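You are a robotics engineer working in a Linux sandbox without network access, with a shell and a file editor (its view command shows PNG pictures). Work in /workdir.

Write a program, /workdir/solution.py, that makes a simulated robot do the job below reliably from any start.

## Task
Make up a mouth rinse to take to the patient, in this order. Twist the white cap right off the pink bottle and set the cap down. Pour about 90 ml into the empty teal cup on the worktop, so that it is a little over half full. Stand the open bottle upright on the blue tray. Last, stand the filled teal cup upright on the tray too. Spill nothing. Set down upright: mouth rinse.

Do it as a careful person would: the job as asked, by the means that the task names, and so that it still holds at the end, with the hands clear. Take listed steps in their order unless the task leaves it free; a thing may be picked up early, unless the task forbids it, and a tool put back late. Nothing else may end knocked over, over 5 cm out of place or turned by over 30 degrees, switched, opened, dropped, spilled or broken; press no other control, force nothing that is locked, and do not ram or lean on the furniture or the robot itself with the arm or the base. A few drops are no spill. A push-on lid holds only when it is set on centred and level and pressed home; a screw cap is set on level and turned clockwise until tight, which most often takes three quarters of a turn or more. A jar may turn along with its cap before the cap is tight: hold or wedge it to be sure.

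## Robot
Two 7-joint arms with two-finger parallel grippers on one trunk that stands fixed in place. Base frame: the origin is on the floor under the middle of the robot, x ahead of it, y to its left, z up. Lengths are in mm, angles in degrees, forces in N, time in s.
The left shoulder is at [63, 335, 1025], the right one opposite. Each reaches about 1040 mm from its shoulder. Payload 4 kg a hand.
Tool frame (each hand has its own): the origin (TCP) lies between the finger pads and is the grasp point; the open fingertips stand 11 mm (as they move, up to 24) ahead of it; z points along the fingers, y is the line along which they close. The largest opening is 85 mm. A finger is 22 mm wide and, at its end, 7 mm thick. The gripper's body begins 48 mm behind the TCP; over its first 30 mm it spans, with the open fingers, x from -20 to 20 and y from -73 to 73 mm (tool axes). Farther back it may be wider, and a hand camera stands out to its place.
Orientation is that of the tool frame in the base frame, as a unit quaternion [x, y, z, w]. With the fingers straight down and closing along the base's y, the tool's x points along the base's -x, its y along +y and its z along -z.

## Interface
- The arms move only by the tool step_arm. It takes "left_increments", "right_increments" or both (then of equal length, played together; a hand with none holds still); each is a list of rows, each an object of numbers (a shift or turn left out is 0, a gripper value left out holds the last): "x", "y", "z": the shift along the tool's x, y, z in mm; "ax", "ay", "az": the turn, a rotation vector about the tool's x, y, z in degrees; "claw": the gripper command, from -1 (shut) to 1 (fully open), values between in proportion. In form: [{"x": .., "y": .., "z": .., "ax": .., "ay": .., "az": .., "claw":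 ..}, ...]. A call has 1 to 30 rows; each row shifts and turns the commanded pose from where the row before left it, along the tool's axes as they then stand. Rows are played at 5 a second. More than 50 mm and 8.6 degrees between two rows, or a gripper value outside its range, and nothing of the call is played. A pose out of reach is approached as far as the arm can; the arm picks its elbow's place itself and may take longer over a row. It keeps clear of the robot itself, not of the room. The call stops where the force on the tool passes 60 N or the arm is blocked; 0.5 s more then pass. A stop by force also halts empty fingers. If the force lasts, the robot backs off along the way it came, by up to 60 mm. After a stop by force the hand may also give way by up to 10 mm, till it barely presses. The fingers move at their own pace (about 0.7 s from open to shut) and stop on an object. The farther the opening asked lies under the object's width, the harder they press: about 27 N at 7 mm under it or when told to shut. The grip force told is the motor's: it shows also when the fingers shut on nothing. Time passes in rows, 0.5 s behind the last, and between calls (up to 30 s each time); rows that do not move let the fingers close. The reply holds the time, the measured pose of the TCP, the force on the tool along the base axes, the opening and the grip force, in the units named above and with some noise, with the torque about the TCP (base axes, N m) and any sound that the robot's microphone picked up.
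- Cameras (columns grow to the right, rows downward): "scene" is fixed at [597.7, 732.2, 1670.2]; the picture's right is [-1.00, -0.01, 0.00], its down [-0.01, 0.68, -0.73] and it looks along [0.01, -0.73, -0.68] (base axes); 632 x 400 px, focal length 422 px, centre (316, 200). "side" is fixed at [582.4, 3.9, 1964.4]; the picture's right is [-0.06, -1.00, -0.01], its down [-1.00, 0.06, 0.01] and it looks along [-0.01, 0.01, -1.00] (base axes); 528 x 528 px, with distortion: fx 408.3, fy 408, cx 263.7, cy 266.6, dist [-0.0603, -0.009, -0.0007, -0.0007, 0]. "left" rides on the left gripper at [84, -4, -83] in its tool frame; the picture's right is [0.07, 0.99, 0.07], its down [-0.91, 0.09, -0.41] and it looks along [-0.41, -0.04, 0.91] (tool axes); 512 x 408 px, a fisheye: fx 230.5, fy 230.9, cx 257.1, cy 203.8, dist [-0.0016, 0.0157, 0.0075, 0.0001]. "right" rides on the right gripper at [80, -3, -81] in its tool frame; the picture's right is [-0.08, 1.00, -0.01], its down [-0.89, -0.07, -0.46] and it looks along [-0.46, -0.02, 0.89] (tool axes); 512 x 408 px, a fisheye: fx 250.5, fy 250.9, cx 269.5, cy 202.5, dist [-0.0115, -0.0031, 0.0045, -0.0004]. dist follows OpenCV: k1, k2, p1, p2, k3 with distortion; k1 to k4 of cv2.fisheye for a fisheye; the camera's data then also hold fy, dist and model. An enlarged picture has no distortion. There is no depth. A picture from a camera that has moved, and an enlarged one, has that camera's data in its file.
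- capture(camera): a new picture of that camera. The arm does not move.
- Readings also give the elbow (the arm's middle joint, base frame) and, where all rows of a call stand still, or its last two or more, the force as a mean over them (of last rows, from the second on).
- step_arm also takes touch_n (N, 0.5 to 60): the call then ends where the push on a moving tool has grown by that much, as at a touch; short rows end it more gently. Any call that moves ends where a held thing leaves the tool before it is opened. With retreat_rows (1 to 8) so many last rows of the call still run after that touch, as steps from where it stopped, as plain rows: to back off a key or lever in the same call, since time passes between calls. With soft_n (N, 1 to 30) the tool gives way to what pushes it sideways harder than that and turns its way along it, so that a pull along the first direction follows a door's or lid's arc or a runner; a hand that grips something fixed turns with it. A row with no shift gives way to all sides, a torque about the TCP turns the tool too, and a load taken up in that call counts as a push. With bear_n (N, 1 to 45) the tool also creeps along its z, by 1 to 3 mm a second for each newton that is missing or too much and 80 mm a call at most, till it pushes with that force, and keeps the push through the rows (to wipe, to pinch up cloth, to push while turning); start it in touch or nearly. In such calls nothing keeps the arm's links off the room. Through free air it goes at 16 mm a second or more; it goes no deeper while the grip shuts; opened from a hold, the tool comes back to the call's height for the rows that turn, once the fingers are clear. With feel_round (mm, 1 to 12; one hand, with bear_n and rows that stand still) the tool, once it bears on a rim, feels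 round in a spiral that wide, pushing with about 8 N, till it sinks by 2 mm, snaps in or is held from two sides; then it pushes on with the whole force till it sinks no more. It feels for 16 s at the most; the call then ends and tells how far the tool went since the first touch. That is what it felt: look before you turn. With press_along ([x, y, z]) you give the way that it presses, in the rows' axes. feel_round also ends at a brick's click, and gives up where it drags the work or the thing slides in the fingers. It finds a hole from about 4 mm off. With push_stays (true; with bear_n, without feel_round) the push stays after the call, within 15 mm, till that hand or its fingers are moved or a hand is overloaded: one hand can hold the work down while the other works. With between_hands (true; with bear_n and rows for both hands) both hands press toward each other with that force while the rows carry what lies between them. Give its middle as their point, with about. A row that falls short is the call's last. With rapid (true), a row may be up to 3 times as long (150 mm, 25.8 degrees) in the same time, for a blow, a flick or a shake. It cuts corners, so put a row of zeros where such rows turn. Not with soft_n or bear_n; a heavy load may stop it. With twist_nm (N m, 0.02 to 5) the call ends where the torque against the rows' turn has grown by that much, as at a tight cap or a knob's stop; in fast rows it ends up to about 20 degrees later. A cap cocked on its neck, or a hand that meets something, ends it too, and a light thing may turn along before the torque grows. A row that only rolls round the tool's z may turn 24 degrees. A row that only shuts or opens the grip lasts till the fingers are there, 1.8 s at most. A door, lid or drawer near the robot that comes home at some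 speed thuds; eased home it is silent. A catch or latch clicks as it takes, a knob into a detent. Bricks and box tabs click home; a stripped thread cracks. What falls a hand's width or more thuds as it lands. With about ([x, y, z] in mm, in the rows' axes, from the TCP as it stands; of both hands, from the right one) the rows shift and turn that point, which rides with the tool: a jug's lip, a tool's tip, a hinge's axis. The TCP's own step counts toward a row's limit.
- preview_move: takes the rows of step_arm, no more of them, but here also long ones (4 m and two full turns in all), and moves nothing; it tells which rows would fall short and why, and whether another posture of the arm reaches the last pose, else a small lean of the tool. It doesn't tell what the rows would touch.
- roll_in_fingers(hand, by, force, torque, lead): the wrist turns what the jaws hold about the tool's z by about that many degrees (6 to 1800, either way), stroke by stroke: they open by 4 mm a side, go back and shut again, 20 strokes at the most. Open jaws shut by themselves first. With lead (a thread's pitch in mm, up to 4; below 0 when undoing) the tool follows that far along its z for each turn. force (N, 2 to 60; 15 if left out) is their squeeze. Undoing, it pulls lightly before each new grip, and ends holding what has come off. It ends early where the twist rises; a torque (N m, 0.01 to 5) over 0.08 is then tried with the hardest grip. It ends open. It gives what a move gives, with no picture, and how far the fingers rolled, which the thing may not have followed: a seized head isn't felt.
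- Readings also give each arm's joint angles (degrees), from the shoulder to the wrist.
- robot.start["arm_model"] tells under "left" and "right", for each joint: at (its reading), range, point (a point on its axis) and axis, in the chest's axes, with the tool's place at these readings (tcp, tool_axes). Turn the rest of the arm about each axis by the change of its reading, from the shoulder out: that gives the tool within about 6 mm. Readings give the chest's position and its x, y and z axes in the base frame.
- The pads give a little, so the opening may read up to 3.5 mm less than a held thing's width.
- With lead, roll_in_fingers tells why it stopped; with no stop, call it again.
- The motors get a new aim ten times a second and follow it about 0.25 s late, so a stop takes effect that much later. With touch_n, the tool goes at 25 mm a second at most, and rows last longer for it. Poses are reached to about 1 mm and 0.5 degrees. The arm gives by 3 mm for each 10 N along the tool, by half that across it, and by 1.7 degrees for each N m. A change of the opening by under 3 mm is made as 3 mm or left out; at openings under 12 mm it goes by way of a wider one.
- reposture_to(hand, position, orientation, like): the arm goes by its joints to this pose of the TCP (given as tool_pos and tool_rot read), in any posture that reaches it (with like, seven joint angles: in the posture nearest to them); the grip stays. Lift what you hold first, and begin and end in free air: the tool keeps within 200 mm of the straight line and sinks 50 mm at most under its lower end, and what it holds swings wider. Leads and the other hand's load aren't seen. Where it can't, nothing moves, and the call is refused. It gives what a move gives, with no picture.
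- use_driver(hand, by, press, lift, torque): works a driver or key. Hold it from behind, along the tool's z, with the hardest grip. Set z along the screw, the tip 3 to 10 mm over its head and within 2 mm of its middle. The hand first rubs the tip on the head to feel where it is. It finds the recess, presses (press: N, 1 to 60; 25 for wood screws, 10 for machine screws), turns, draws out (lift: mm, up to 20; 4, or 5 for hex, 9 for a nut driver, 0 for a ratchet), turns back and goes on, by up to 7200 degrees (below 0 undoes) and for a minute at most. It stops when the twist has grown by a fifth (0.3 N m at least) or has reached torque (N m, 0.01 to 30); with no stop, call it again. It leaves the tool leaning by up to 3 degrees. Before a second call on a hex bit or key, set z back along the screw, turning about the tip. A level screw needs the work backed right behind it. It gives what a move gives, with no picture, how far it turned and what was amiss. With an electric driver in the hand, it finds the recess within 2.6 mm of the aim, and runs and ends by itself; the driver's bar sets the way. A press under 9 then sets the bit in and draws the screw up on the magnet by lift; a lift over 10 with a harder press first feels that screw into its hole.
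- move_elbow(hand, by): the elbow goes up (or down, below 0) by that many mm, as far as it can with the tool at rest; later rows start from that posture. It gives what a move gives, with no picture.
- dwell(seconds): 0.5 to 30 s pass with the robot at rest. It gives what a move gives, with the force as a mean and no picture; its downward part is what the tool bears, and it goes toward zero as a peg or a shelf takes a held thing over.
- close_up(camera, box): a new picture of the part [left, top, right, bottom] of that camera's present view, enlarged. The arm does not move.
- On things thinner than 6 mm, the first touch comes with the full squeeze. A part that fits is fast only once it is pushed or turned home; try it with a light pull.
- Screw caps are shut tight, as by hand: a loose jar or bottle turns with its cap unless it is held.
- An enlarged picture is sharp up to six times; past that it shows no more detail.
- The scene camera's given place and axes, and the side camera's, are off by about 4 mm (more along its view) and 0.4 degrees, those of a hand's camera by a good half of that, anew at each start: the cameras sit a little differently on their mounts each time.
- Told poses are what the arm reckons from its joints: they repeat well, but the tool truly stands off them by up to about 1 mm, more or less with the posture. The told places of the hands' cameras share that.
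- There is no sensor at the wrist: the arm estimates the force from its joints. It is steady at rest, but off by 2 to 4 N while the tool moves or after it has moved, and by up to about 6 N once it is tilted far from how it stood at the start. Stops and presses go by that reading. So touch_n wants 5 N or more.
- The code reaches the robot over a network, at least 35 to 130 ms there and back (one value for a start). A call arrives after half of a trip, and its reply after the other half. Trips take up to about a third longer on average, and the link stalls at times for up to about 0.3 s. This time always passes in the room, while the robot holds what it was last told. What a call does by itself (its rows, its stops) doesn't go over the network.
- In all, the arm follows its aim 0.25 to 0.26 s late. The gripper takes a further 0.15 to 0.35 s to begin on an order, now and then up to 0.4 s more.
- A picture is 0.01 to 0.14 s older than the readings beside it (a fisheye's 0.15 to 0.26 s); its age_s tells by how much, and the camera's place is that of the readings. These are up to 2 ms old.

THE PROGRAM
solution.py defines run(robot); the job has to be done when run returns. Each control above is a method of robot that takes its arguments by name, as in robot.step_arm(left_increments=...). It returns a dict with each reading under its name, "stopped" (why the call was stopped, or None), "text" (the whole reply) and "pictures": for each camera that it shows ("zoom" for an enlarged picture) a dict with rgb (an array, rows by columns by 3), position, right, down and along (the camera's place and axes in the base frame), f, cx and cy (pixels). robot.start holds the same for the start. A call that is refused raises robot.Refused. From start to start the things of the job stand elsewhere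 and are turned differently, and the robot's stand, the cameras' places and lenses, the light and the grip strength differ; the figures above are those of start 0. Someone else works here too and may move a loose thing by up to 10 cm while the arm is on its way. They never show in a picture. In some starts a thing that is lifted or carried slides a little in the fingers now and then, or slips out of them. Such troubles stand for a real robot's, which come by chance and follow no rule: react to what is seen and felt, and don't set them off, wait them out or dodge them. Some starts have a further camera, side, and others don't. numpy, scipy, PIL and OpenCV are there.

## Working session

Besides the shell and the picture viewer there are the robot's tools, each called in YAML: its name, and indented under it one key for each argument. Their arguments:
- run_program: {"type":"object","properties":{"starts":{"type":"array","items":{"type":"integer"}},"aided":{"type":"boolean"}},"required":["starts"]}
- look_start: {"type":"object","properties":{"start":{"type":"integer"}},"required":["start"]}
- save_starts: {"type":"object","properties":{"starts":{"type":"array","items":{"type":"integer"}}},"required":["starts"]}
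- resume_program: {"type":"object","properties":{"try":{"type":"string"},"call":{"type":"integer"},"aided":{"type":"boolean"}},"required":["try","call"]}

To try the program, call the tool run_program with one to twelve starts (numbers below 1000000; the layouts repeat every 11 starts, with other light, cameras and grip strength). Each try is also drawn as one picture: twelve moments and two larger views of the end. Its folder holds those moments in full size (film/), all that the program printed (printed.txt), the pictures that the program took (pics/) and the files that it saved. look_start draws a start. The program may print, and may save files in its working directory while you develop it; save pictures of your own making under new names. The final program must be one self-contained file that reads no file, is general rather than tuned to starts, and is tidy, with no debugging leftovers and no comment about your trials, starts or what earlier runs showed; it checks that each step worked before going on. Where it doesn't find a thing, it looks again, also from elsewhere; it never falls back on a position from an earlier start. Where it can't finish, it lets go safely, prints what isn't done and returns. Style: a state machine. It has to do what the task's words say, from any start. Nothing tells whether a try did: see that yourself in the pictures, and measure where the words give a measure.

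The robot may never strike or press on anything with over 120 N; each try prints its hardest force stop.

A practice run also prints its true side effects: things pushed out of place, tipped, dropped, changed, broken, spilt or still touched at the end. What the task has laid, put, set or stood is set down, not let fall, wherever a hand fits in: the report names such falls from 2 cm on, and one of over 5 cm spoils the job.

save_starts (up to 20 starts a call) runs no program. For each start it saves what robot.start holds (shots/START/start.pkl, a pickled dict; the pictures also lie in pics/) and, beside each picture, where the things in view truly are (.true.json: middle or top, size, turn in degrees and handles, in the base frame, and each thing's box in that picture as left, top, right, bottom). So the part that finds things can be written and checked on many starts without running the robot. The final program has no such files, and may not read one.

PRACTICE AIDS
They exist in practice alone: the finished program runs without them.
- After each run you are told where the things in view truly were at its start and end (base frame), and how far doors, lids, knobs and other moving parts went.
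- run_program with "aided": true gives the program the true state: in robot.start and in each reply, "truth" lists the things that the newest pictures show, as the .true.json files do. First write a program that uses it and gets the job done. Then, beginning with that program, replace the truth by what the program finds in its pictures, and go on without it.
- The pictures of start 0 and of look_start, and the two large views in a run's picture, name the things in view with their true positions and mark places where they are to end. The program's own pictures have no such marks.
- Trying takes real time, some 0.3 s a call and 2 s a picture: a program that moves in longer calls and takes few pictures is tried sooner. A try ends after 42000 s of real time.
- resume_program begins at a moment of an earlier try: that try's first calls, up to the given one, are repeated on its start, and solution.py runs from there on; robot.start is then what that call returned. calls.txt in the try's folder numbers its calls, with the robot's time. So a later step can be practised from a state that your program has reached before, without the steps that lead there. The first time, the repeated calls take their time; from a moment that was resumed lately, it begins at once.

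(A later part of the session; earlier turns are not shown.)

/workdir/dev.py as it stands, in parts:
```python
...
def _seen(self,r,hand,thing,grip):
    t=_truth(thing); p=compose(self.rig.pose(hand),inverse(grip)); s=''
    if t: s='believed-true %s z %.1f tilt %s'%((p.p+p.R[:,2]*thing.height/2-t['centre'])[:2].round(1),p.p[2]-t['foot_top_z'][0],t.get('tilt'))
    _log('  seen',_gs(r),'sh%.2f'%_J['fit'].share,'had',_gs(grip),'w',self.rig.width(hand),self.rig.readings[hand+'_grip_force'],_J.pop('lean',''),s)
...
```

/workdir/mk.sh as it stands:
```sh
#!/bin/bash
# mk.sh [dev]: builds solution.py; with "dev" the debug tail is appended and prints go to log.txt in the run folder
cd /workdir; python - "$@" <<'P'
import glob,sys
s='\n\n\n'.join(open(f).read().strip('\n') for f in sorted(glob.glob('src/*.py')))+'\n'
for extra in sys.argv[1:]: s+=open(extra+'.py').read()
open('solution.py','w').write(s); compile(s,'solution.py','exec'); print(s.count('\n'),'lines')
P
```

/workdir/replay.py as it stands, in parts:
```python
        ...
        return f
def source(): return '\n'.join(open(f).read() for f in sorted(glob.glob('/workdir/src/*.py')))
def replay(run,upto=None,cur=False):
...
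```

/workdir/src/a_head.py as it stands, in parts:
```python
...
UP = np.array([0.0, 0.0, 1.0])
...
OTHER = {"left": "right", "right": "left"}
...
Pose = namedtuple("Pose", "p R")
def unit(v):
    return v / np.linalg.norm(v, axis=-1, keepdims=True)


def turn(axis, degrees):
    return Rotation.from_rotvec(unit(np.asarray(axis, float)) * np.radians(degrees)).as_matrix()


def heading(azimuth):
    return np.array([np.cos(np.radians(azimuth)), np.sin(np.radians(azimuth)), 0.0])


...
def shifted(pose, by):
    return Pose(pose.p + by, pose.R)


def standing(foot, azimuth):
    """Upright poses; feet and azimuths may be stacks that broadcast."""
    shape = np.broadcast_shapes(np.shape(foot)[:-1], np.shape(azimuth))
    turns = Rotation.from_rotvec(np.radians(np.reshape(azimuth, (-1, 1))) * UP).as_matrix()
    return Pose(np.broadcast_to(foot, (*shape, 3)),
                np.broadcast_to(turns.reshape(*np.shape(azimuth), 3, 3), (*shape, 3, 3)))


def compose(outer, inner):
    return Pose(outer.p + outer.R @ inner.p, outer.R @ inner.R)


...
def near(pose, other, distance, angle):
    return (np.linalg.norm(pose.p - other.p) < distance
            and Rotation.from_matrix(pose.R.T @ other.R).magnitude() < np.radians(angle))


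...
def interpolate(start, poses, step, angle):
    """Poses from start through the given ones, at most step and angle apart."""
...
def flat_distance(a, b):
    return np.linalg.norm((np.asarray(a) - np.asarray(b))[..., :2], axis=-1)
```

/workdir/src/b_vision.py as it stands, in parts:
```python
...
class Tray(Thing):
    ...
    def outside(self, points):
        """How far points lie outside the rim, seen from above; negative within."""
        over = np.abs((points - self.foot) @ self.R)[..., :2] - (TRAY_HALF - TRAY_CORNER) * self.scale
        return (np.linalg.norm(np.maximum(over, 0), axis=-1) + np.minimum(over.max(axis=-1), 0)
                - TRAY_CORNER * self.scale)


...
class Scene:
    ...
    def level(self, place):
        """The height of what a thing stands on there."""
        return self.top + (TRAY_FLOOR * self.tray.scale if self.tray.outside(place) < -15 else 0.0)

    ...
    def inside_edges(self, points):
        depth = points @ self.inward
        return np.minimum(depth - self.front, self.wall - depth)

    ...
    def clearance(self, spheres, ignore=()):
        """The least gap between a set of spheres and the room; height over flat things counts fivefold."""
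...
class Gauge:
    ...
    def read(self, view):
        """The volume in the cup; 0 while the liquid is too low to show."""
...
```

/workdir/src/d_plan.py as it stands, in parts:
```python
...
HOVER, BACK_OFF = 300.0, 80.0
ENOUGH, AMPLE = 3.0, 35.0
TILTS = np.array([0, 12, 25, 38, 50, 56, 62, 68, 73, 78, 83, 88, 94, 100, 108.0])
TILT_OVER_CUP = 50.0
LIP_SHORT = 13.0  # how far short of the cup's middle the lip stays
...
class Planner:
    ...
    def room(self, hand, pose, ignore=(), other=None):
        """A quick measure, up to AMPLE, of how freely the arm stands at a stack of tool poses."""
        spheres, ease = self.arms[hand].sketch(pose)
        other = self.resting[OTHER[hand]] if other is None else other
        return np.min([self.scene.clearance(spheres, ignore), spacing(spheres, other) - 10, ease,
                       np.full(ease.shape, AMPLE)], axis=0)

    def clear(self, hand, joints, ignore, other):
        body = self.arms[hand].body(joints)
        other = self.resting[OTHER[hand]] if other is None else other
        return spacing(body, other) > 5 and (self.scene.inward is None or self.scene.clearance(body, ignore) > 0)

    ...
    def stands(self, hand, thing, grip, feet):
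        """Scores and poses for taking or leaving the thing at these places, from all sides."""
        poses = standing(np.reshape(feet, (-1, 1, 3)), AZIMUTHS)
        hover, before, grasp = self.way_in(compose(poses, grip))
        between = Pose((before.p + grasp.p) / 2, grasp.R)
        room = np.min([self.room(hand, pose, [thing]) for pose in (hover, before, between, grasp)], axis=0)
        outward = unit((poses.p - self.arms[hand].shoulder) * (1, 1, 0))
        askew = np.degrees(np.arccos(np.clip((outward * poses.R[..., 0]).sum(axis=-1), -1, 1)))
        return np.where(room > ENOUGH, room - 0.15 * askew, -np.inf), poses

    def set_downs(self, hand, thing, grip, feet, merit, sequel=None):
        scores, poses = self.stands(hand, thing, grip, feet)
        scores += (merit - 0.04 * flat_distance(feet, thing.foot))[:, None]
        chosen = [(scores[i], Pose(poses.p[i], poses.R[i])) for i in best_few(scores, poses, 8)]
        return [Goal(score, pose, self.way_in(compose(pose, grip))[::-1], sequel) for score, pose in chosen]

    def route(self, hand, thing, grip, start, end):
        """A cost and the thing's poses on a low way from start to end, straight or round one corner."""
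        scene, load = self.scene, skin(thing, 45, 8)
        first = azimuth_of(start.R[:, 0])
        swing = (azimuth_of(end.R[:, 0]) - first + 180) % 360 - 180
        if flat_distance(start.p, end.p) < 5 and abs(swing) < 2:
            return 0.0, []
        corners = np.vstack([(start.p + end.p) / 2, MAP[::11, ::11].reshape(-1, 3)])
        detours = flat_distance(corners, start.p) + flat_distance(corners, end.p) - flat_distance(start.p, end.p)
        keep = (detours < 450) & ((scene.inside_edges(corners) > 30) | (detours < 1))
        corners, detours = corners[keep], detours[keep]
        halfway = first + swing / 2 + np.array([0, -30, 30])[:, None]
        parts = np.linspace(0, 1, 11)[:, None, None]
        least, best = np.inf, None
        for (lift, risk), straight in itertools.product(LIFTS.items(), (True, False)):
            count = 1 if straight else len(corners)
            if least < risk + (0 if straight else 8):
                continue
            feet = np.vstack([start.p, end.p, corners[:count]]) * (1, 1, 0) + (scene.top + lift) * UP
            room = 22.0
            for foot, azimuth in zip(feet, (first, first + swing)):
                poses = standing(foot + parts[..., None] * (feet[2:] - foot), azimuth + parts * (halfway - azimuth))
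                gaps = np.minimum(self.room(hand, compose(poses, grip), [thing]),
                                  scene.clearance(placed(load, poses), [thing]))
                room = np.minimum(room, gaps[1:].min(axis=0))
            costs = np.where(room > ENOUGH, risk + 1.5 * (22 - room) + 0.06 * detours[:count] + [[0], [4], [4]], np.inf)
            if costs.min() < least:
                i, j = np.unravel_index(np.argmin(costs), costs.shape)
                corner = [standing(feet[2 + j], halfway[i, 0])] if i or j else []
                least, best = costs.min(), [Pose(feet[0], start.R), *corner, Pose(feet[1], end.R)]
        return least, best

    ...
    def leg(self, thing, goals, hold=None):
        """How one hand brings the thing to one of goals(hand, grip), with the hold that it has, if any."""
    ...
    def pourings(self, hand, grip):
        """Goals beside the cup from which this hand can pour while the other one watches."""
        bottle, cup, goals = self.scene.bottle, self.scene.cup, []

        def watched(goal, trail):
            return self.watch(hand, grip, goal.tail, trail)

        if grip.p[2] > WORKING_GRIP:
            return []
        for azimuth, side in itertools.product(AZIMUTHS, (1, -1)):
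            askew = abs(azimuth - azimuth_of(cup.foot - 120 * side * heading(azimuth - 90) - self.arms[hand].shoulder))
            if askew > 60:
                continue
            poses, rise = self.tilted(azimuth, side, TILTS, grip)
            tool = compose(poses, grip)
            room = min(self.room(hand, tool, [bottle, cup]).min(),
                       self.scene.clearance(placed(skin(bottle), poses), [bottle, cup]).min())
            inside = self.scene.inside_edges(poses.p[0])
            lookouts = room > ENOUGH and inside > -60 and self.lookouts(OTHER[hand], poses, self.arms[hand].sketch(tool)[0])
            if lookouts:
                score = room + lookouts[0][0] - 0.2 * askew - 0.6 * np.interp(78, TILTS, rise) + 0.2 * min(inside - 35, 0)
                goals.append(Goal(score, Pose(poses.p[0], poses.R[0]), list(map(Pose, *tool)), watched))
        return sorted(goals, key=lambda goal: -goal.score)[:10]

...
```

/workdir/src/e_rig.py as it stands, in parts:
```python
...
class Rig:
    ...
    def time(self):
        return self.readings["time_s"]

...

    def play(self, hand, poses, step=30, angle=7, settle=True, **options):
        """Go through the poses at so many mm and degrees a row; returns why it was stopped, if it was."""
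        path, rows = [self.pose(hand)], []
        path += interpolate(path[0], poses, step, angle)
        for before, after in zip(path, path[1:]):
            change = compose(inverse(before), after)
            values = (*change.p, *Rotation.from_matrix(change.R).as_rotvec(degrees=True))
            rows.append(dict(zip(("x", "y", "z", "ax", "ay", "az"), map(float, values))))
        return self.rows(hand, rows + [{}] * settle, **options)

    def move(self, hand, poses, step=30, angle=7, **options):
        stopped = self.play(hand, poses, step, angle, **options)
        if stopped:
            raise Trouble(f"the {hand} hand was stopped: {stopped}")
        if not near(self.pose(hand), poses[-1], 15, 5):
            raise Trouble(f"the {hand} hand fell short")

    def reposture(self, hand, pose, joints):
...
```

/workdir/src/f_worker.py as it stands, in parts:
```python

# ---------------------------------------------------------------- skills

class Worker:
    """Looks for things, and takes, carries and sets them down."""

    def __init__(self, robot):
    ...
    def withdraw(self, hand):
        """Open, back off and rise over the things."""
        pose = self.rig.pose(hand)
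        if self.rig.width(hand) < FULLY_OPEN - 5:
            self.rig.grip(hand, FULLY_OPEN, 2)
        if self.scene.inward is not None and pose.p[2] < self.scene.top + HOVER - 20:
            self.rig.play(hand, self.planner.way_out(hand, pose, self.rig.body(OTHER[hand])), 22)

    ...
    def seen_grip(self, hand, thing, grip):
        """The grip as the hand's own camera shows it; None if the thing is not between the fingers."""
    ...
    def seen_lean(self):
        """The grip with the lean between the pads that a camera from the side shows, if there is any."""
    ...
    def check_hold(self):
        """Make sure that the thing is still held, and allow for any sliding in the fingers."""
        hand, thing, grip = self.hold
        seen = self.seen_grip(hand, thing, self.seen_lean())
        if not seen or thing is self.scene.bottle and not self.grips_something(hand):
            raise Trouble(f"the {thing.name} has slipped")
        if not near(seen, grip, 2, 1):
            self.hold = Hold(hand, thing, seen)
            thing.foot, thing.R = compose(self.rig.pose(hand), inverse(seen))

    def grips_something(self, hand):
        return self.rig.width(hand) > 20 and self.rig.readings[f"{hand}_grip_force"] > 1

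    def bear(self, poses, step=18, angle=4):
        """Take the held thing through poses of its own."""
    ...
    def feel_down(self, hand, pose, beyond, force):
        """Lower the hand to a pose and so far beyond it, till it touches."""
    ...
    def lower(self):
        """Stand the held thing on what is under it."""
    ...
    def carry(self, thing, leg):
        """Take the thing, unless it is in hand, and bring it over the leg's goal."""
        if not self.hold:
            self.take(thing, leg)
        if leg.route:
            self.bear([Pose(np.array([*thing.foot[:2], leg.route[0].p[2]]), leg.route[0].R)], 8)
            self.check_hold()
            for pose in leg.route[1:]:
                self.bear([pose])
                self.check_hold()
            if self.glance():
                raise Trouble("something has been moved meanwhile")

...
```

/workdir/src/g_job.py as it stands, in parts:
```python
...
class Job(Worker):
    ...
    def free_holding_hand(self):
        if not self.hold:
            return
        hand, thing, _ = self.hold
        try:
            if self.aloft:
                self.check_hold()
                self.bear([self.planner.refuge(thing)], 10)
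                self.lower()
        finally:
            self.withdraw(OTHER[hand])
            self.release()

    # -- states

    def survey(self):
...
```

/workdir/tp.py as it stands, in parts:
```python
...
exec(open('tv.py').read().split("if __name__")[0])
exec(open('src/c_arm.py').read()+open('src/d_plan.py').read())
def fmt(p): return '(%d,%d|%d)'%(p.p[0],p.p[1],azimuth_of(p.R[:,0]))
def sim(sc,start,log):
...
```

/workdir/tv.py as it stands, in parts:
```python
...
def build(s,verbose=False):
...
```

```bash
cd /workdir; for d in runs/038_start1[1-5]; do echo $d; grep -E "seen|leg" $d/log.txt | sed -E 's/believed-true/bt/; s/^\[ *[0-9.]+ //' | cut -c1-150; done | head -75
```

```text
runs/038_start11
#29]  leg bottle left h83 (905,-61,912|-60) (700,0,912|-55) (630,-290,912|-50) > (630,-290,883|-50)
#39]   seen [-0.3 -0.  83.2] p10.0 sh1.00 had [ 0.   0.  83.1] p10.0 w 85.2 0.0  bt [-0.  -0.3] z -0.6 tilt 0
#43]   seen [ 0.  -0.  83.9] p10.0 sh0.98 had [ 0.   0.  83.1] p10.0 w 70.8 22.5 ri:0.2/0.97  bt [ 0.4 -0.3] z 0.3 tilt 0
#46]   seen [ 0.8 -0.  86.3] p10.0 sh0.94 had [ 0.   0.  83.1] p10.0 w 70.3 22.0 ri:0.7/0.88  bt [ 0.5 -1.2] z 2.5 tilt 1
#49]   seen [ 2.4 -0.  87.5] p10.0 sh0.96 had [ 0.8 -0.  86.3] p10.0 w 69.6 20.4 ri:1.4/0.71  bt [ 0.8 -1.2] z 0.6 tilt 1
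#73]  leg bottle left h86 (632,-291,911|-50) (645,-55,911|-25) (768,-2,911|0) > (768,-2,912|0)
#76]   seen [ 0.7 -0.  88.1] p10.0 sh1.00 had [ 0.8 -0.  86.3] p10.0 w 69.6 20.0 ri:-0.0/0.78  bt [ 0.8 -0.3] z 0.7 tilt 0
#79]   seen [ 1.6 -0.  88.2] p10.0 sh0.98 had [ 0.8 -0.  86.3] p10.0 w 68.9 22.4 ri:-0.3/0.82  bt [ 1.1 -1.1] z 0.7 tilt 0
#82]   seen [ 4.7 -0.  94.3] p10.0 sh0.96 had [ 0.8 -0.  86.3] p10.0 w 68.9 22.3 sc:2.2/0.91  bt [ 3.4 -0.1] z 8.5 tilt 2
#94]   seen [ 4.8 -0.  93.7] p10.0 sh0.92 had [ 4.7 -0.  94.3] p10.0 w 68.9 22.1 ri:2.6/0.88  bt [-0.5  0.3] z 0.6 tilt 2
#97]   seen [ 4.  -0.  93.7] p10.0 sh0.98 had [ 4.7 -0.  94.3] p10.0 w 68.9 22.5 si:2.3/0.90  bt [-0.9 -0.9] z 31.0 tilt 50
#169]  leg bottle left h94 (768,-2,911|0) (848,211,911|-10) > (848,211,886|-10)
#172]   seen [ 4.6 -0.  93.7] p10.0 sh0.96 had [ 4.7 -0.  94.3] p10.0 w 68.9 22.4 sc:2.1/0.90  bt [-0.5  0.5] z 0.8 tilt 2
#175]   seen [ 4.9  0.  93.4] p10.0 sh0.90 had [ 4.7 -0.  94.3] p10.0 w 68.9 21.9 sc:0.0/0.78  bt [-1.   0.5] z -0.3 tilt 2
#185]  leg cup right h29 (769,-129,911|20) (766,119,911|30) > (766,119,886|30)
#195]   seen [-8.5  0.  28.6] p28.0 sh0.84 had [-10.    0.   29.2] p28.0 w 85.2 0.2  bt [0.8 0.1] z 0.7 tilt 0
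#198]   seen [-11.7   0.   43.8] p28.0 sh0.73 had [-10.    0.   42.7] p28.0 w 56.9 0.9  bt [ 0.5 -1.5] z 3.7 tilt 4
#201]   seen [-12.2   0.   44.8] p28.0 sh0.76 had [-11.7   0.   43.8] p28.0 w 56.9 0.9 le:2.1/0.96  bt [ 2.  -0.9] z 4.3 tilt 5
#204]   seen [-12.6   0.   48.1] p28.0 sh0.78 had [-11.7   0.   43.8] p28.0 w 56.9 0.8 le:1.7/0.85  bt [ 1.9 -1. ] z 7.2 tilt 5
#223]   seen [-8.   0.  28.8] p28.0 sh0.79 had [-10.    0.   29.1] p28.0 w 85.2 0.1  bt [1.7 0.5] z -0.2 tilt 0
#226]   seen [-9.2  0.  48.4] p28.0 sh0.75 had [-10.    0.   42.6] p28.0 w 56.9 1.1  bt [4.9 2.3] z 9.6 tilt 6
runs/038_start12
#29]  leg bottle left h82 (788,1,892|-30) (590,-275,892|-45) (600,-470,892|-60) > (600,-470,878|-60)
#43]   seen [-0.7 -0.  82.5] p10.0 sh0.90 had [ 0.   0.  82.4] p10.0 w 85.2 0.1  bt [-1.8  1.4] z -0.1 tilt 0
#47]   seen [-0.9 -0.  82.8] p10.0 sh0.86 had [ 0.   0.  82.4] p10.0 w 70.0 38.8 ri:-0.1/0.95  bt [-3.   1.9] z 0.4 tilt 0
#50]   seen [-0.8 -0.  82.5] p10.0 sh0.91 had [ 0.   0.  82.4] p10.0 w 70.0 38.7 ri:-0.8/0.78  bt [-2.2  2. ] z 0.7 tilt 1
#52]   seen [-0.6 -0.  82.7] p10.0 sh0.87 had [ 0.   0.  82.4] p10.0 w 70.0 38.1  bt [-1.3  2.8] z 0.6 tilt 0
#76]  leg bottle left h82 (601,-470,908|-60) (590,-220,908|-40) (752,-168,908|-20) > (752,-168,891|-20)
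#78]   seen [-0.9 -0.  82.9] p10.0 sh0.87 had [ 0.   0.  82.4] p10.0 w 70.0 38.3  bt [-1.  2.] z 0.2 tilt 0
#81]   seen [-0.8 -0.  82.5] p10.0 sh0.89 had [ 0.   0.  82.4] p10.0 w 70.0 38.7 ri:-0.2/0.80  bt [-2.2  1.6] z -0.0 tilt 0
#84]   seen [-0.8 -0.  83.1] p10.0 sh0.88 had [ 0.   0.  82.4] p10.0 w 70.0 38.8 ri:-0.6/0.89  bt [-2.3  1.6] z 0.3 tilt 0
#96]   seen [-0.7 -0.  82.9] p10.0 sh0.89 had [ 0.   0.  82.4] p10.0 w 70.0 38.3 ri:-0.6/0.97  bt [-2.5  1.5] z -0.0 tilt 0
#99]   seen [-1.6 -0.  82.9] p10.0 sh0.88 had [ 0.   0.  82.4] p10.0 w 70.0 38.7 sc:0.2/1.00  bt [-3.1 -0.5] z 31.0 tilt 50
#171]  leg bottle left h82 (752,-170,908|-20) (632,330,908|-30) > (632,330,883|-30)
#174]   seen [-0.8 -0.  83.2] p10.0 sh0.88 had [ 0.   0.  82.4] p10.0 w 70.0 38.3 ri:-0.8/0.89  bt [-2.6  0.4] z 0.6 tilt 0
#177]   seen [-0.6 -0.  82.9] p10.0 sh0.88 had [ 0.   0.  82.4] p10.0 w 70.0 38.0 ri:0.4/0.76  bt [-2.2  2.1] z 0.4 tilt 0
#187]  leg cup right h29 (709,-288,908|10) (605,205,908|20) > (605,205,883|20)
#197]   seen [-10.3  -0.   28.9] p28.0 sh0.83 had [-10.    0.   29.1] p28.0 w 85.2 0.1  bt [0.2 0.1] z -2.1 tilt 0
#200]   seen [-9.5 -0.  44.9] p28.0 sh0.89 had [-10.    0.   42.6] p28.0 w 56.4 0.7  bt [0.7 0.6] z 1.3 tilt 2
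#203]   seen [-9.7 -0.  44.8] p28.0 sh0.90 had [-9.5 -0.  44.9] p28.0 w 56.4 1.1 le:-1.5/0.94  bt [ 0.8 -0.2] z -0.3 tilt 2
#206]   seen [-9.2 -0.  45.7] p28.0 sh0.79 had [-9.5 -0.  44.9] p28.0 w 56.4 1.1 le:-2.9/0.67  bt [1.  0.5] z 1.2 tilt 3
#225]   seen [-9.8  0.  29.3] p28.0 sh0.92 had [-10.    0.   29.2] p28.0 w 84.8 0.0  bt [-0.6  0.7] z -1.6 tilt 0
#228]   seen [-10.8  -0.   37.2] p28.0 sh0.85 had [-10.    0.   42.7] p28.0 w 56.0 0.8  bt [-0.5 -0.4] z -5.9 tilt 1
runs/038_start13
#30]  leg bottle left h80 (833,-223,866|-20) (630,-230,866|-40) > (630,-230,852|-40)
#40]   seen [ 1.   0.  79.4] p10.0 sh0.98 had [ 0.  0. 81.] p10.0 w 85.2 0.1  bt [-0.1  1.6] z 0.8 tilt 0
#44]   seen [-0.6 -0.  82.1] p10.0 sh0.98 had [ 0.  0. 81.] p10.0 w 67.3 63.3 ri:0.3/0.80  bt [-1.5  0.1] z 1.3 tilt 0
#47]   seen [-0.8 -0.  82.1] p10.0 sh0.98 had [ 0.  0. 81.] p10.0 w 67.3 63.8 ri:0.2/0.74  bt [-1.4  1.4] z 0.9 tilt 0
#72]  leg bottle left h80 (629,-230,880|-40) (810,-220,880|-50) (712,53,880|-60) > (712,53,863|-60)
#75]   seen [-0.8 -0.  82.1] p10.0 sh0.98 had [ 0.  0. 81.] p10.0 w 67.3 63.5 ri:0.2/0.79  bt [-1.   1.6] z 1.2 tilt 0
#78]   seen [-0.6 -0.  81.8] p10.0 sh0.98 had [ 0.  0. 81.] p10.0 w 67.3 63.5 ri:0.3/0.92  bt [-1.1  1.6] z 0.5 tilt 0
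#81]   seen [-1.  -0.  82.1] p10.0 sh1.00 had [ 0.  0. 81.] p10.0 w 67.3 63.6 ri:0.3/0.84  bt [-0.8  2.2] z 1.0 tilt 1
#93]   seen [-1.  -0.  83.3] p10.0 sh1.00 had [ 0.  0. 81.] p10.0 w 67.3 63.7 ri:0.3/0.92  bt [-0.9  1.9] z 1.0 tilt 1
#96]   seen [-1.2 -0.  83. ] p10.0 sh0.98 had [-1.  -0.  83.3] p10.0 w 67.3 63.2 si:0.2/0.93  bt [-2.3 -0.2] z 35.2 tilt 50
#168]  leg bottle left h83 (711,53,879|-60) (896,372,879|0) > (896,372,854|0)
#171]   seen [-0.7 -0.  83.5] p10.0 sh0.98 had [-1.  -0.  83.3] p10.0 w 67.3 62.6 ri:0.2/0.78  bt [-0.7  0.5] z -1.4 tilt 1
#174]   seen [-1.1 -0.  83.2] p10.0 sh0.98 had [-1.  -0.  83.3] p10.0 w 67.3 63.1 ri:0.9/0.81  bt [-0.5 -0.4] z -1.8 tilt 0
#184]  leg cup right h28 (602,-10,879|40) (802,294,879|40) > (802,294,854|40)
#194]   seen [-9.4  0.  29.1] p28.0 sh0.93 had [-10.    0.   28.5] p28.0 w 85.2 0.0  bt [-1.4  1.3] z -0.3 tilt 0
#197]   seen [-9.7 -0.  36.6] p28.0 sh0.92 had [-10.   0.  42.] p28.0 w 55.2 0.1  bt [0.4 0.4] z -5.5 tilt 1
#201]   seen [-10.   -0.   37.1] p28.0 sh0.88 had [-9.7 -0.  36.6] p28.0 w 55.2 0.3 sc:-14.0/0.17 le:-0.2/0.79  bt [ 0.1 -0. ] z 0.2 tilt 1
#204]   seen [-9.7 -0.  36.5] p28.0 sh0.85 had [-9.7 -0.  36.6] p28.0 w 55.5 0.3 sc:-0.1/0.79  bt [-0.9  1.7] z 0.1 tilt 1
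#223]   seen [-10.1  -0.   29. ] p28.0 sh0.87 had [-10.    0.   28.5] p28.0 w 85.2 0.1  bt [-1.   1.5] z 0.0 tilt 0
#226]   seen [-10.3  -0.   38.1] p28.0 sh0.87 had [-10.   0.  42.] p28.0 w 55.2 0.5  bt [-2.   0.5] z -3.9 tilt 1
runs/038_start14
#29]  leg bottle left h79 (661,-1,856|-30) (630,-140,856|-40) > (630,-140,842|-40)
#39]   seen [ 2.4 -0.  78.8] p10.0 sh0.87 had [ 0.   0.  79.5] p10.0 w 85.2 0.2  bt [-0.3  0.9] z 0.5 tilt 0
#43]   seen [-1.  -0.  79.9] p10.0 sh0.94 had [ 0.   0.  79.5] p10.0 w 66.0 75.2 ri:0.3/0.73  bt [-0.9  0.4] z 1.0 tilt 0
#46]   seen [-0.9 -0.  80. ] p10.0 sh0.95 had [ 0.   0.  79.5] p10.0 w 66.0 75.7 ri:0.4/0.75  bt [-0.8 -0.2] z 0.8 tilt 0
#70]  leg bottle left h79 (631,-140,856|-40) (824,-257,856|-40) > (824,-257,854|-40)
#73]   seen [-1.1 -0.  79.8] p10.0 sh0.96 had [ 0.   0.  79.5] p10.0 w 66.0 74.9 ri:0.2/0.79  bt [-0.5 -0.1] z 0.6 tilt 0
#76]   seen [-0.6 -0.  79.6] p10.0 sh0.95 had [ 0.   0.  79.5] p10.0 w 66.0 74.7 ri:-0.2/0.86  bt [-0.8  0.3] z 0.5 tilt 0
#88]   seen [-1.3 -0.  80. ] p10.0 sh0.95 had [ 0.   0.  79.5] p10.0 w 66.0 74.9 ri:-0.3/0.92  bt [-0.8  0. ] z 0.8 tilt 0
#91]   seen [-1.9 -0.  80.1] p10.0 sh0.92 had [ 0.   0.  79.5] p10.0 w 66.0 74.9 si:0.4/0.93  bt [-3.1 -2.3] z 31.3 tilt 50
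```

```bash
cd /workdir && cp -r src /tmp/src_038 && python - <<'P'
import re
def sub(f,a,b):
    s=open(f).read(); assert s.count(a)==1,(f,a,s.count(a)); open(f,'w').write(s.replace(a,b))
f='src/d_plan.py'
sub(f,'''ENOUGH, AMPLE = 3.0, 35.0
''','''ENOUGH, AMPLE = 3.0, 35.0
LIFTING_REACH, SETTING_STRAIN = 745.0, 40.0  # how far out the hand's weight may be to lift the bottle; more to set it down
''')
sub(f,'''    def clear(self, hand, joints, ignore, other):''','''    def strain(self, hand, thing, pose):
        """How far a stack of tool poses lies beyond the reach at which the shoulder still lifts the thing."""
        arm = self.arms[hand]
        lever = flat_distance(pose.p - 2 / 3 * arm.hand * pose.R[..., 2], arm.shoulder)
        return np.maximum(lever - LIFTING_REACH, 0) * (thing is self.scene.bottle)

    def clear(self, hand, joints, ignore, other):''')
sub(f,'''        return np.where(room > ENOUGH, room - 0.15 * askew, -np.inf), poses
''','''        return np.where(room > ENOUGH, room - 0.15 * askew - 0.3 * self.strain(hand, thing, grasp), -np.inf), poses
''')
sub(f,'''        scores += (merit - 0.04 * flat_distance(feet, thing.foot))[:, None]
''','''        scores += (merit - 0.04 * flat_distance(feet, thing.foot))[:, None]
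        scores[self.strain(hand, thing, compose(poses, grip)) > SETTING_STRAIN] = -np.inf
''')
sub(f,'''        """A cost and the thing's poses on a low way from start to end, straight or round one corner."""''',
'''        """A cost and the thing's poses on a low way from start to end, straight or round one corner.

        What stands too far out to be lifted is drawn nearer as it rises.
        """''')
sub(f,'''            return 0.0, []
''','''            return 0.0, []
        nearer = unit((self.arms[hand].shoulder - start.p) * (1, 1, 0))
        start = shifted(start, self.strain(hand, thing, compose(start, grip)) * nearer)
''')
sub(f,'''            costs = np.where(room > ENOUGH, risk + 1.5 * (22 - room) + 0.06 * detours[:count] + [[0], [4], [4]], np.inf)
''','''            costs = np.where(room > ENOUGH, risk + 1.5 * (22 - room) + 0.06 * detours[:count] + [[0], [4], [4]], np.inf)
            costs += self.strain(hand, thing, compose(standing(feet[2:], halfway), grip))
''')
sub(f,'''            room = min(self.room(hand, tool, [bottle, cup]).min(),
''','''            room = min(self.room(hand, tool, [bottle, cup]).min(), AMPLE - 2 * self.strain(hand, bottle, tool).max(),
''')
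f='src/f_worker.py'
sub(f,'''            self.bear([Pose(np.array([*thing.foot[:2], leg.route[0].p[2]]), leg.route[0].R)], 8)
            self.check_hold()
            for pose in leg.route[1:]:
''','''            self.bear([shifted(leg.route[0], (thing.foot - leg.start.p) * (1, 1, 0))], 8)
            self.check_hold()
            for pose in interpolate(leg.route[0], leg.route[1:], CHECK_SPACING, 90):
''')
sub(f,'''# ---------------------------------------------------------------- skills
''','''# ---------------------------------------------------------------- skills

CHECK_SPACING = 130.0  # how far a thing is carried between two looks at it

''')
sub(f,'''        seen = self.seen_grip(hand, thing, self.seen_lean())
        if not seen or thing is self.scene.bottle and not self.grips_something(hand):
''','''        clamped = thing is self.scene.bottle
        seen = self.seen_grip(hand, thing, self.seen_lean() if clamped else grip)
        if not seen or clamped and not self.grips_something(hand):
''')
f='src/e_rig.py'
sub(f,'''    def play(self, hand, poses, step=30, angle=7, settle=True, **options):''','''    def play(self, hand, poses, step=30, angle=7, settle=True, start=None, **options):''')
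sub(f,'''        path, rows = [self.pose(hand)], []''','''        path, rows = [start or self.pose(hand)], []''')
sub(f,'''        if not near(self.pose(hand), poses[-1], 15, 5):
            raise''','''        if not near(self.pose(hand), poses[-1], 15, 5):
            self.play(hand, [self.pose(hand)], start=poses[-1])  # takes back the part of the order that is left
            raise''')
P
cat tp.py | head -50
```

```text
import sys,time,pickle,os
exec(open('tv.py').read().split("if __name__")[0])
exec(open('src/c_arm.py').read()+open('src/d_plan.py').read())
def fmt(p): return '(%d,%d|%d)'%(p.p[0],p.p[1],azimuth_of(p.R[:,0]))
def sim(sc,start,log):
    arms={h:Arm(h,start) for h in HANDS}; P=Planner(sc,arms); st={'hold':None}
    def do(thing,leg,tag):
        hold=st['hold']; a=arms[leg.hand]
        poses=([] if hold else P.way_in(compose(leg.start,leg.grip)))+[compose(p,leg.grip) for p in leg.route]+leg.goal.tail[:1]
        a.joints=P.follow(leg.hand,leg.joints,poses,[thing])[-1]
        log.append('%s:%s h%d %s>%s%s L%d s%d'%(tag,leg.hand[0],leg.grip.p[2],'' if hold else fmt(leg.start),fmt(leg.route[1])+'>' if len(leg.route)>2 else '',fmt(leg.goal.pose),leg.route[0].p[2]-sc.top+.5 if leg.route else 0,leg.goal.score))
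        thing.foot,thing.R=np.array(leg.goal.pose.p),leg.goal.pose.R; st['hold']=Hold(leg.hand,thing,leg.grip)
    def deliver(thing,goals,tag):
        leg=st['hold'] and P.leg(thing,goals,st['hold'])
        if not leg and not P.reaches(thing,goals): log.append('UNREACH '+tag); return None
        if not leg and st['hold']:
            if thing.foot[2]>sc.level(thing.foot)+3 or not P.leg(thing,goals):
                l=P.relay(thing,lambda:P.leg(thing,goals),st['hold'])
                if not l: log.append('NO putdown'); return None
                do(thing,l,'down')
            st['hold']=None
        leg=leg or P.leg(thing,goals)
        if not leg:
            l=P.relay(thing,lambda:P.leg(thing,goals))
            if not l: log.append('NO '+tag); return None
            do(thing,l,'relay'); st['hold']=None; leg=P.leg(thing,goals)
        do(thing,leg,tag); return leg
    leg=deliver(sc.bottle,P.stations,'station')
    if not leg: return False
    hb=arms[leg.hand].body(arms[leg.hand].joints); v=P.uncapping(OTHER[leg.hand],hb)
    if not v: log.append('NO uncap'); return False
    w=P.cap_way(v.hand,v.joints,v.poses[1],hb); sc.cap=w[1].p; log.append('cap'+fmt(w[1]))
    leg=deliver(sc.bottle,P.pourings,'pour')
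    if not leg:
        st['hold']=None; l=P.relay(sc.cup,lambda:P.reaches(sc.bottle,P.pourings))
        if not l: return False
        do(sc.cup,l,'movecup'); st['hold']=None; leg=deliver(sc.bottle,P.pourings,'pour')
        if not leg: return False
    v=P.watch(leg.hand,leg.grip,leg.goal.tail,P.follow(leg.hand,arms[leg.hand].joints,leg.goal.tail,[sc.bottle]))
    if not v: log.append('NO watch'); return False
    p=v.poses[1]; log.append('watch(%d,%d,%d|%d)'%(*p.p[:2],p.p[2]-sc.top,azimuth_of(p.R[:,2])))
    if not deliver(sc.bottle,P.bottle_places,'btray'): return False
    st['hold']=None
    return bool(deliver(sc.cup,P.cup_places,'ctray'))
if __name__=='__main__':
    for s in map(int,sys.argv[1:]) if sys.argv[1:] else (0,1,2,3,4,5,6,7,8,10,20):
        sc,full,D=build(s); log=[]; t0=time.time(); ok=sim(sc,D['start'],log); print(s,ok,'%.0fs'%(time.time()-t0),' | '.join(log),flush=True)
```

```bash
cd /workdir && python - <<'P'
def sub(f,a,b):
    s=open(f).read(); assert s.count(a)==1,(f,a,s.count(a)); open(f,'w').write(s.replace(a,b))
sub('src/g_job.py','''                self.lower()
        finally:
            self.withdraw(OTHER[hand])
''','''                self.lower()
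        finally:
            if self.aloft:
                drop = thing.foot[2] - self.scene.level(thing.foot)
                self.feel_down(hand, shifted(self.rig.pose(hand), -drop * UP), 6, 7)
            self.withdraw(OTHER[hand])
''')
P
cat > sub.py <<'P'
def sub(f,a,b):
    f='/workdir/src/'+f+'.py' if '.' not in f else f
    s=open(f).read(); assert s.count(a)==1,(f,a,s.count(a)); open(f,'w').write(s.replace(a,b))
P
(python tp.py 0 1 2 3 4 > /tmp/a.txt 2>&1 &  python tp.py 5 6 7 8 10 20 > /tmp/b.txt 2>&1; wait); cat /tmp/a.txt /tmp/b.txt | cut -c1-520
```

```text
0 True 9s station:l h82 (901,-60|-50)>(700,55|-50)>(630,-290|-50) L29 s50 | cap(600,-470|-14) | pour:l h82 >(645,-55|-25)>(766,0|0) L29 s15 | watch(717,-211,165|59) | btray:l h82 >(845,214|-9) L29 s202 | ctray:r h29 (766,-126|19)>(763,121|29) L29 s80
1 True 5s station:l h83 (790,1|-29)>(630,-170|-40) L14 s45 | cap(600,-470|-14) | pour:l h83 >(773,-179|-29) L14 s19 | watch(626,-337,165|30) | btray:l h83 >(634,331|-29) L29 s165 | ctray:r h29 (710,-288|0)>(607,206|19) L29 s67
2 True 7s station:l h81 (834,-224|-19)>(630,-230|-40) L14 s68 | cap(570,-620|-29) | pour:l h81 >(810,-220|-50)>(712,51|-59) L29 s15 | watch(586,-108,163|80) | btray:l h81 >(895,370|0) L29 s190 | ctray:r h28 (603,-11|40)>(801,291|40) L29 s76
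3 True 4s station:l h79 (659,0|-29)>(630,-140|-40) L14 s58 | cap(600,-620|-27) | pour:l h79 >(806,-245|-29) L14 s2 | watch(659,-403,161|29) | btray:l h79 >(819,388|40) L29 s156 | ctray:l h27 (743,-354|-59)>(725,309|-9) L29 s63
4 True 7s station:l h80 (859,-214|-9)>(630,-200|-40) L29 s66 | cap(630,-350|-1) | pour:l h80 >(645,55|-29)>(793,65|-19) L14 s21 | watch(676,-115,162|40) | btray:l h80 >(829,386|29) L29 s184 | ctray:r h28 (750,-52|19)>(712,352|40) L29 s73
5 True 9s station:l h80 (921,-121|-19)>(810,-220|-5)>(570,-350|-50) L29 s55 | cap(570,-560|-23) | pour:l h80 >(707,-40|-29) L120 s21 | watch(559,-198,163|30) | btray:l h80 >(712,257|-19) L29 s194 | ctray:r h28 (644,-149|40)>(732,134|40) L29 s78
6 True 11s relay:r h108 (973,-37|40)>(920,-220|35)>(630,10|29) L14 s-111 | station:l h80 (630,10|-50)>(630,-170|-40) L14 s60 | cap(630,-380|-4) | pour:l h80 >(700,0|-25)>(865,83|-9) L29 s12 | watch(780,-114,163|50) | btray:l h80 >(884,224|-9) L29 s209 | ctray:r h28 (843,-40|19)>(796,141|29) L29 s83
7 False 9s station:r h79 (897,-256|-40)>(630,130|40) L14 s32 | cap(600,310|-2) | pour:r h79 >(920,0|45)>(747,-280|50) L29 s14 | watch(651,-102,161|-90) | btray:r h79 >(920,-55|45)>(808,249|40) L29 s-12 | UNREACH ctray
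8 True 7s station:r h82 (713,442|50)>(600,370|50) L14 s19 | cap(390,550|32) | pour:l h82 (600,370|40)>(700,440|40)>(818,615|40) L14 s-2 | watch(722,308,320|50) | btray:l h82 >(574,658|59) L29 s184 | ctray:l h28 (899,518|9)>(554,537|59) L29 s71
10 True 9s station:l h78 (909,15|-50)>(645,220|-45)>(600,-170|-40) L14 s62 | cap(660,-350|-1) | pour:l h78 >(645,110|-29)>(769,111|-19) L14 s20 | watch(651,-69,161|40) | btray:l h78 >(717,447|19) L29 s183 | ctray:r h27 (726,-6|29)>(599,446|59) L29 s71
20 True 6s station:l h80 (754,-5|-29)>(630,-170|-40) L14 s71 | cap(630,-500|-16) | pour:l h80 >(804,-227|-29) L14 s19 | watch(656,-384,163|29) | btray:l h80 >(836,381|0) L29 s157 | ctray:r h28 (741,-335|0)>(714,408|50) L29 s61
```

```bash
cd /workdir && python - <<'P'
from sub import sub
sub('d_plan','745.0, 40.0','745.0, 55.0')
sub('d_plan','max(left, default=-50)','max(left, default=-np.inf)')
P
(python tp.py 2 3 5 > /tmp/a.txt 2>&1 &  python tp.py 7 8 > /tmp/b.txt 2>&1; wait); cat /tmp/a.txt /tmp/b.txt | cut -c1-560; ls exp; cat tv.py | head -40
```

```text
2 True 7s station:l h81 (834,-224|-19)>(630,-230|-40) L14 s68 | cap(570,-620|-29) | pour:l h81 >(810,-220|-50)>(712,51|-59) L29 s15 | watch(586,-108,163|80) | btray:l h81 >(895,370|0) L29 s190 | ctray:r h28 (603,-11|40)>(801,291|40) L29 s76
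3 True 4s station:l h79 (659,0|-29)>(630,-140|-40) L14 s58 | cap(600,-620|-27) | pour:l h79 >(806,-245|-29) L14 s2 | watch(659,-403,161|29) | btray:l h79 >(819,388|40) L29 s156 | ctray:l h27 (743,-354|-59)>(725,309|-9) L29 s63
5 True 9s station:l h80 (921,-121|-19)>(810,-220|-5)>(570,-350|-50) L29 s55 | cap(570,-560|-23) | pour:l h80 >(707,-40|-29) L120 s21 | watch(559,-198,163|30) | btray:l h80 >(712,257|-19) L29 s194 | ctray:r h28 (644,-149|40)>(732,134|40) L29 s78
7 True 26s station:r h79 (897,-256|-40)>(630,130|40) L14 s32 | cap(600,310|-2) | pour:r h79 >(920,0|45)>(747,-280|50) L29 s14 | watch(651,-102,161|-90) | down:r h79 >(920,0|45)>(630,10|40) L29 s-112 | btray:l h79 (630,10|-9)>(879,377|50) L29 s167 | ctray:l h27 (651,-200|-40)>(827,266|0) L29 s70
8 True 6s station:r h82 (713,442|50)>(600,370|50) L14 s19 | cap(390,550|32) | pour:l h82 (600,370|40)>(700,440|40)>(818,615|40) L14 s-2 | watch(722,308,320|50) | btray:l h82 >(574,658|59) L29 s184 | ctray:l h28 (899,518|9)>(554,537|59) L29 s71
base.py
cupbase.py
e1.py
e10.py
e11.py
e12.py
e2.py
e3.py
e4.py
e5.py
e6.py
e7.py
e8.py
e9.py
miss.py
reach.py
x1.py
x2.py
x3.py
x4.py
import pickle,time,sys
exec(open('src/a_head.py').read()+open('src/b_vision.py').read())
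from mont import mont
ims=[]
def build(s,verbose=False):
    D=pickle.load(open(f'runs/010_start{s}/survey.pkl','rb')); rd=D['readings']
    mk=lambda cam,p:View(cam,p,aim(-10*SIDE[cam],55) if cam in HANDS else np.eye(3))
    full=[mk(c,p) for c,k,p in D['pics'] if k=='full' and c!='side']
    sc=Scene(); ok=sc.rough(full); rough=sc.top; sh=[]
    for t in sc.things:
        for c,k,p in D['pics']:
            if k==t.name:
                v=mk(c,p); f=t.find(v,t.foot,60); sh.append(round(f.share,2))
                if f.share>0.4: t.R=f.R; sc.note(t,v,f)
    sc.adjust(); sc.find_edges(full); sc.find_clutter(full)
    if verbose:
        out=[]
        for t,n,i,u in zip(sc.things,('instrument tray','mouth rinse bottle','rinse cup'),(0,2,2),(280,188,81)):
            tr=min([x for x in D['things'] if x['name']==n],key=lambda x:flat_distance(x['centre'],t.foot))
            out.append(f"{(t.foot-tr['centre'])[:2].round(1)} {100*(t.scale-tr['size'][i]/u):.1f}%")
        print(s,ok,'z %.1f (rough %.0f)'%(sc.top-tr['foot_top_z'][0],rough-sc.top),*out,sh,'edge',round(azimuth_of(sc.inward),1),sc.front,sc.wall,round((sc.wall-sc.front)/sc.tray.scale))
    return sc,full,D
def draw(sc,full):
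    out=[]
    for v in full:
        g=MAP+sc.top*UP; im=np.stack([v.sample(v.rgb[...,k].astype(np.float32),g) for k in(2,1,0)],-1)
        b=sc.bare_map(v); im[b>0]*=[0.8,1.1,0.8]
        im[np.abs(sc.inside_edges(g))<3]=(0,255,255)
        for (h,d),col in zip(sc.clutter,((255,0,255),(0,0,255))): im[np.abs(d)<3.1]=col
        out.append(np.clip(im,0,255).astype(np.uint8)[::-1,::-1])
    return np.hstack(out[1:3])
if __name__=='__main__':
    for s in (0,1,2,3,4,5,6,7,8,10,20):
        t0=time.time(); sc,full,D=build(s,True); ims.append(draw(sc,full))
    print(time.time()-t0)
    cv2.imwrite('viz/a.png',mont(ims,2))
```

```bash
cd /workdir && ./mk.sh dev dump && cat > mc.py <<'P'
# Monte Carlo of the planner: python mc.py seed0 seed1
import copy,traceback
exec(open('tp.py').read().split("if __name__=='__main__':\n    for s in map")[0])
L=(0,1,2,3,4,5,6,7,8,10,20); B={}
def scene(seed):
    rng=np.random.default_rng(seed); s=L[seed%11]
    if s not in B: sc,_,D=build(s); B[s]=sc,D['start']
    base,start=B[s]
    while True:
        sc=copy.deepcopy(base)
        for t in sc.things:
            t.foot=t.foot+rng.uniform(20,110)*heading(rng.uniform(0,360))*(0.6 if t is sc.tray else 1)
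        sc.tray.R=turn(UP,rng.uniform(-40,40))@sc.tray.R
        ok=all(sc.inside_edges(t.foot)>50 and sc.tray.outside(t.foot)>50 and sc.clearance(np.array([[*(t.foot+60*UP),0]]),[t])>55 for t in (sc.bottle,sc.cup))
        pts=sc.tray.foot+sc.tray.points[::40]@sc.tray.R.T
        if ok and sc.inside_edges(pts).min()>0 and sc.clearance(np.insert(pts+60*UP,3,0,axis=1))>5: return s,sc,start
if __name__=='__main__':
  for seed in range(int(sys.argv[1]),int(sys.argv[2])) if sys.argv[1]!='=' else map(int,sys.argv[2:]):
    s,sc,start=scene(seed); d=' '.join('%s(%d,%d)'%(t.name[0],*t.foot[:2]) for t in sc.things); log=[]; t0=time.time()
    try: ok=sim(sc,start,log)
    except Exception: ok=False; log.append(traceback.format_exc()[-300:].replace('\n',' '))
    print(seed,s,ok,'%.0fs'%(time.time()-t0),d,' | '.join(log),flush=True)
P
export OMP_NUM_THREADS=1; nohup python mc.py 0 132 > /tmp/mc1.txt 2>&1 &
```

```text
1794 lines
```

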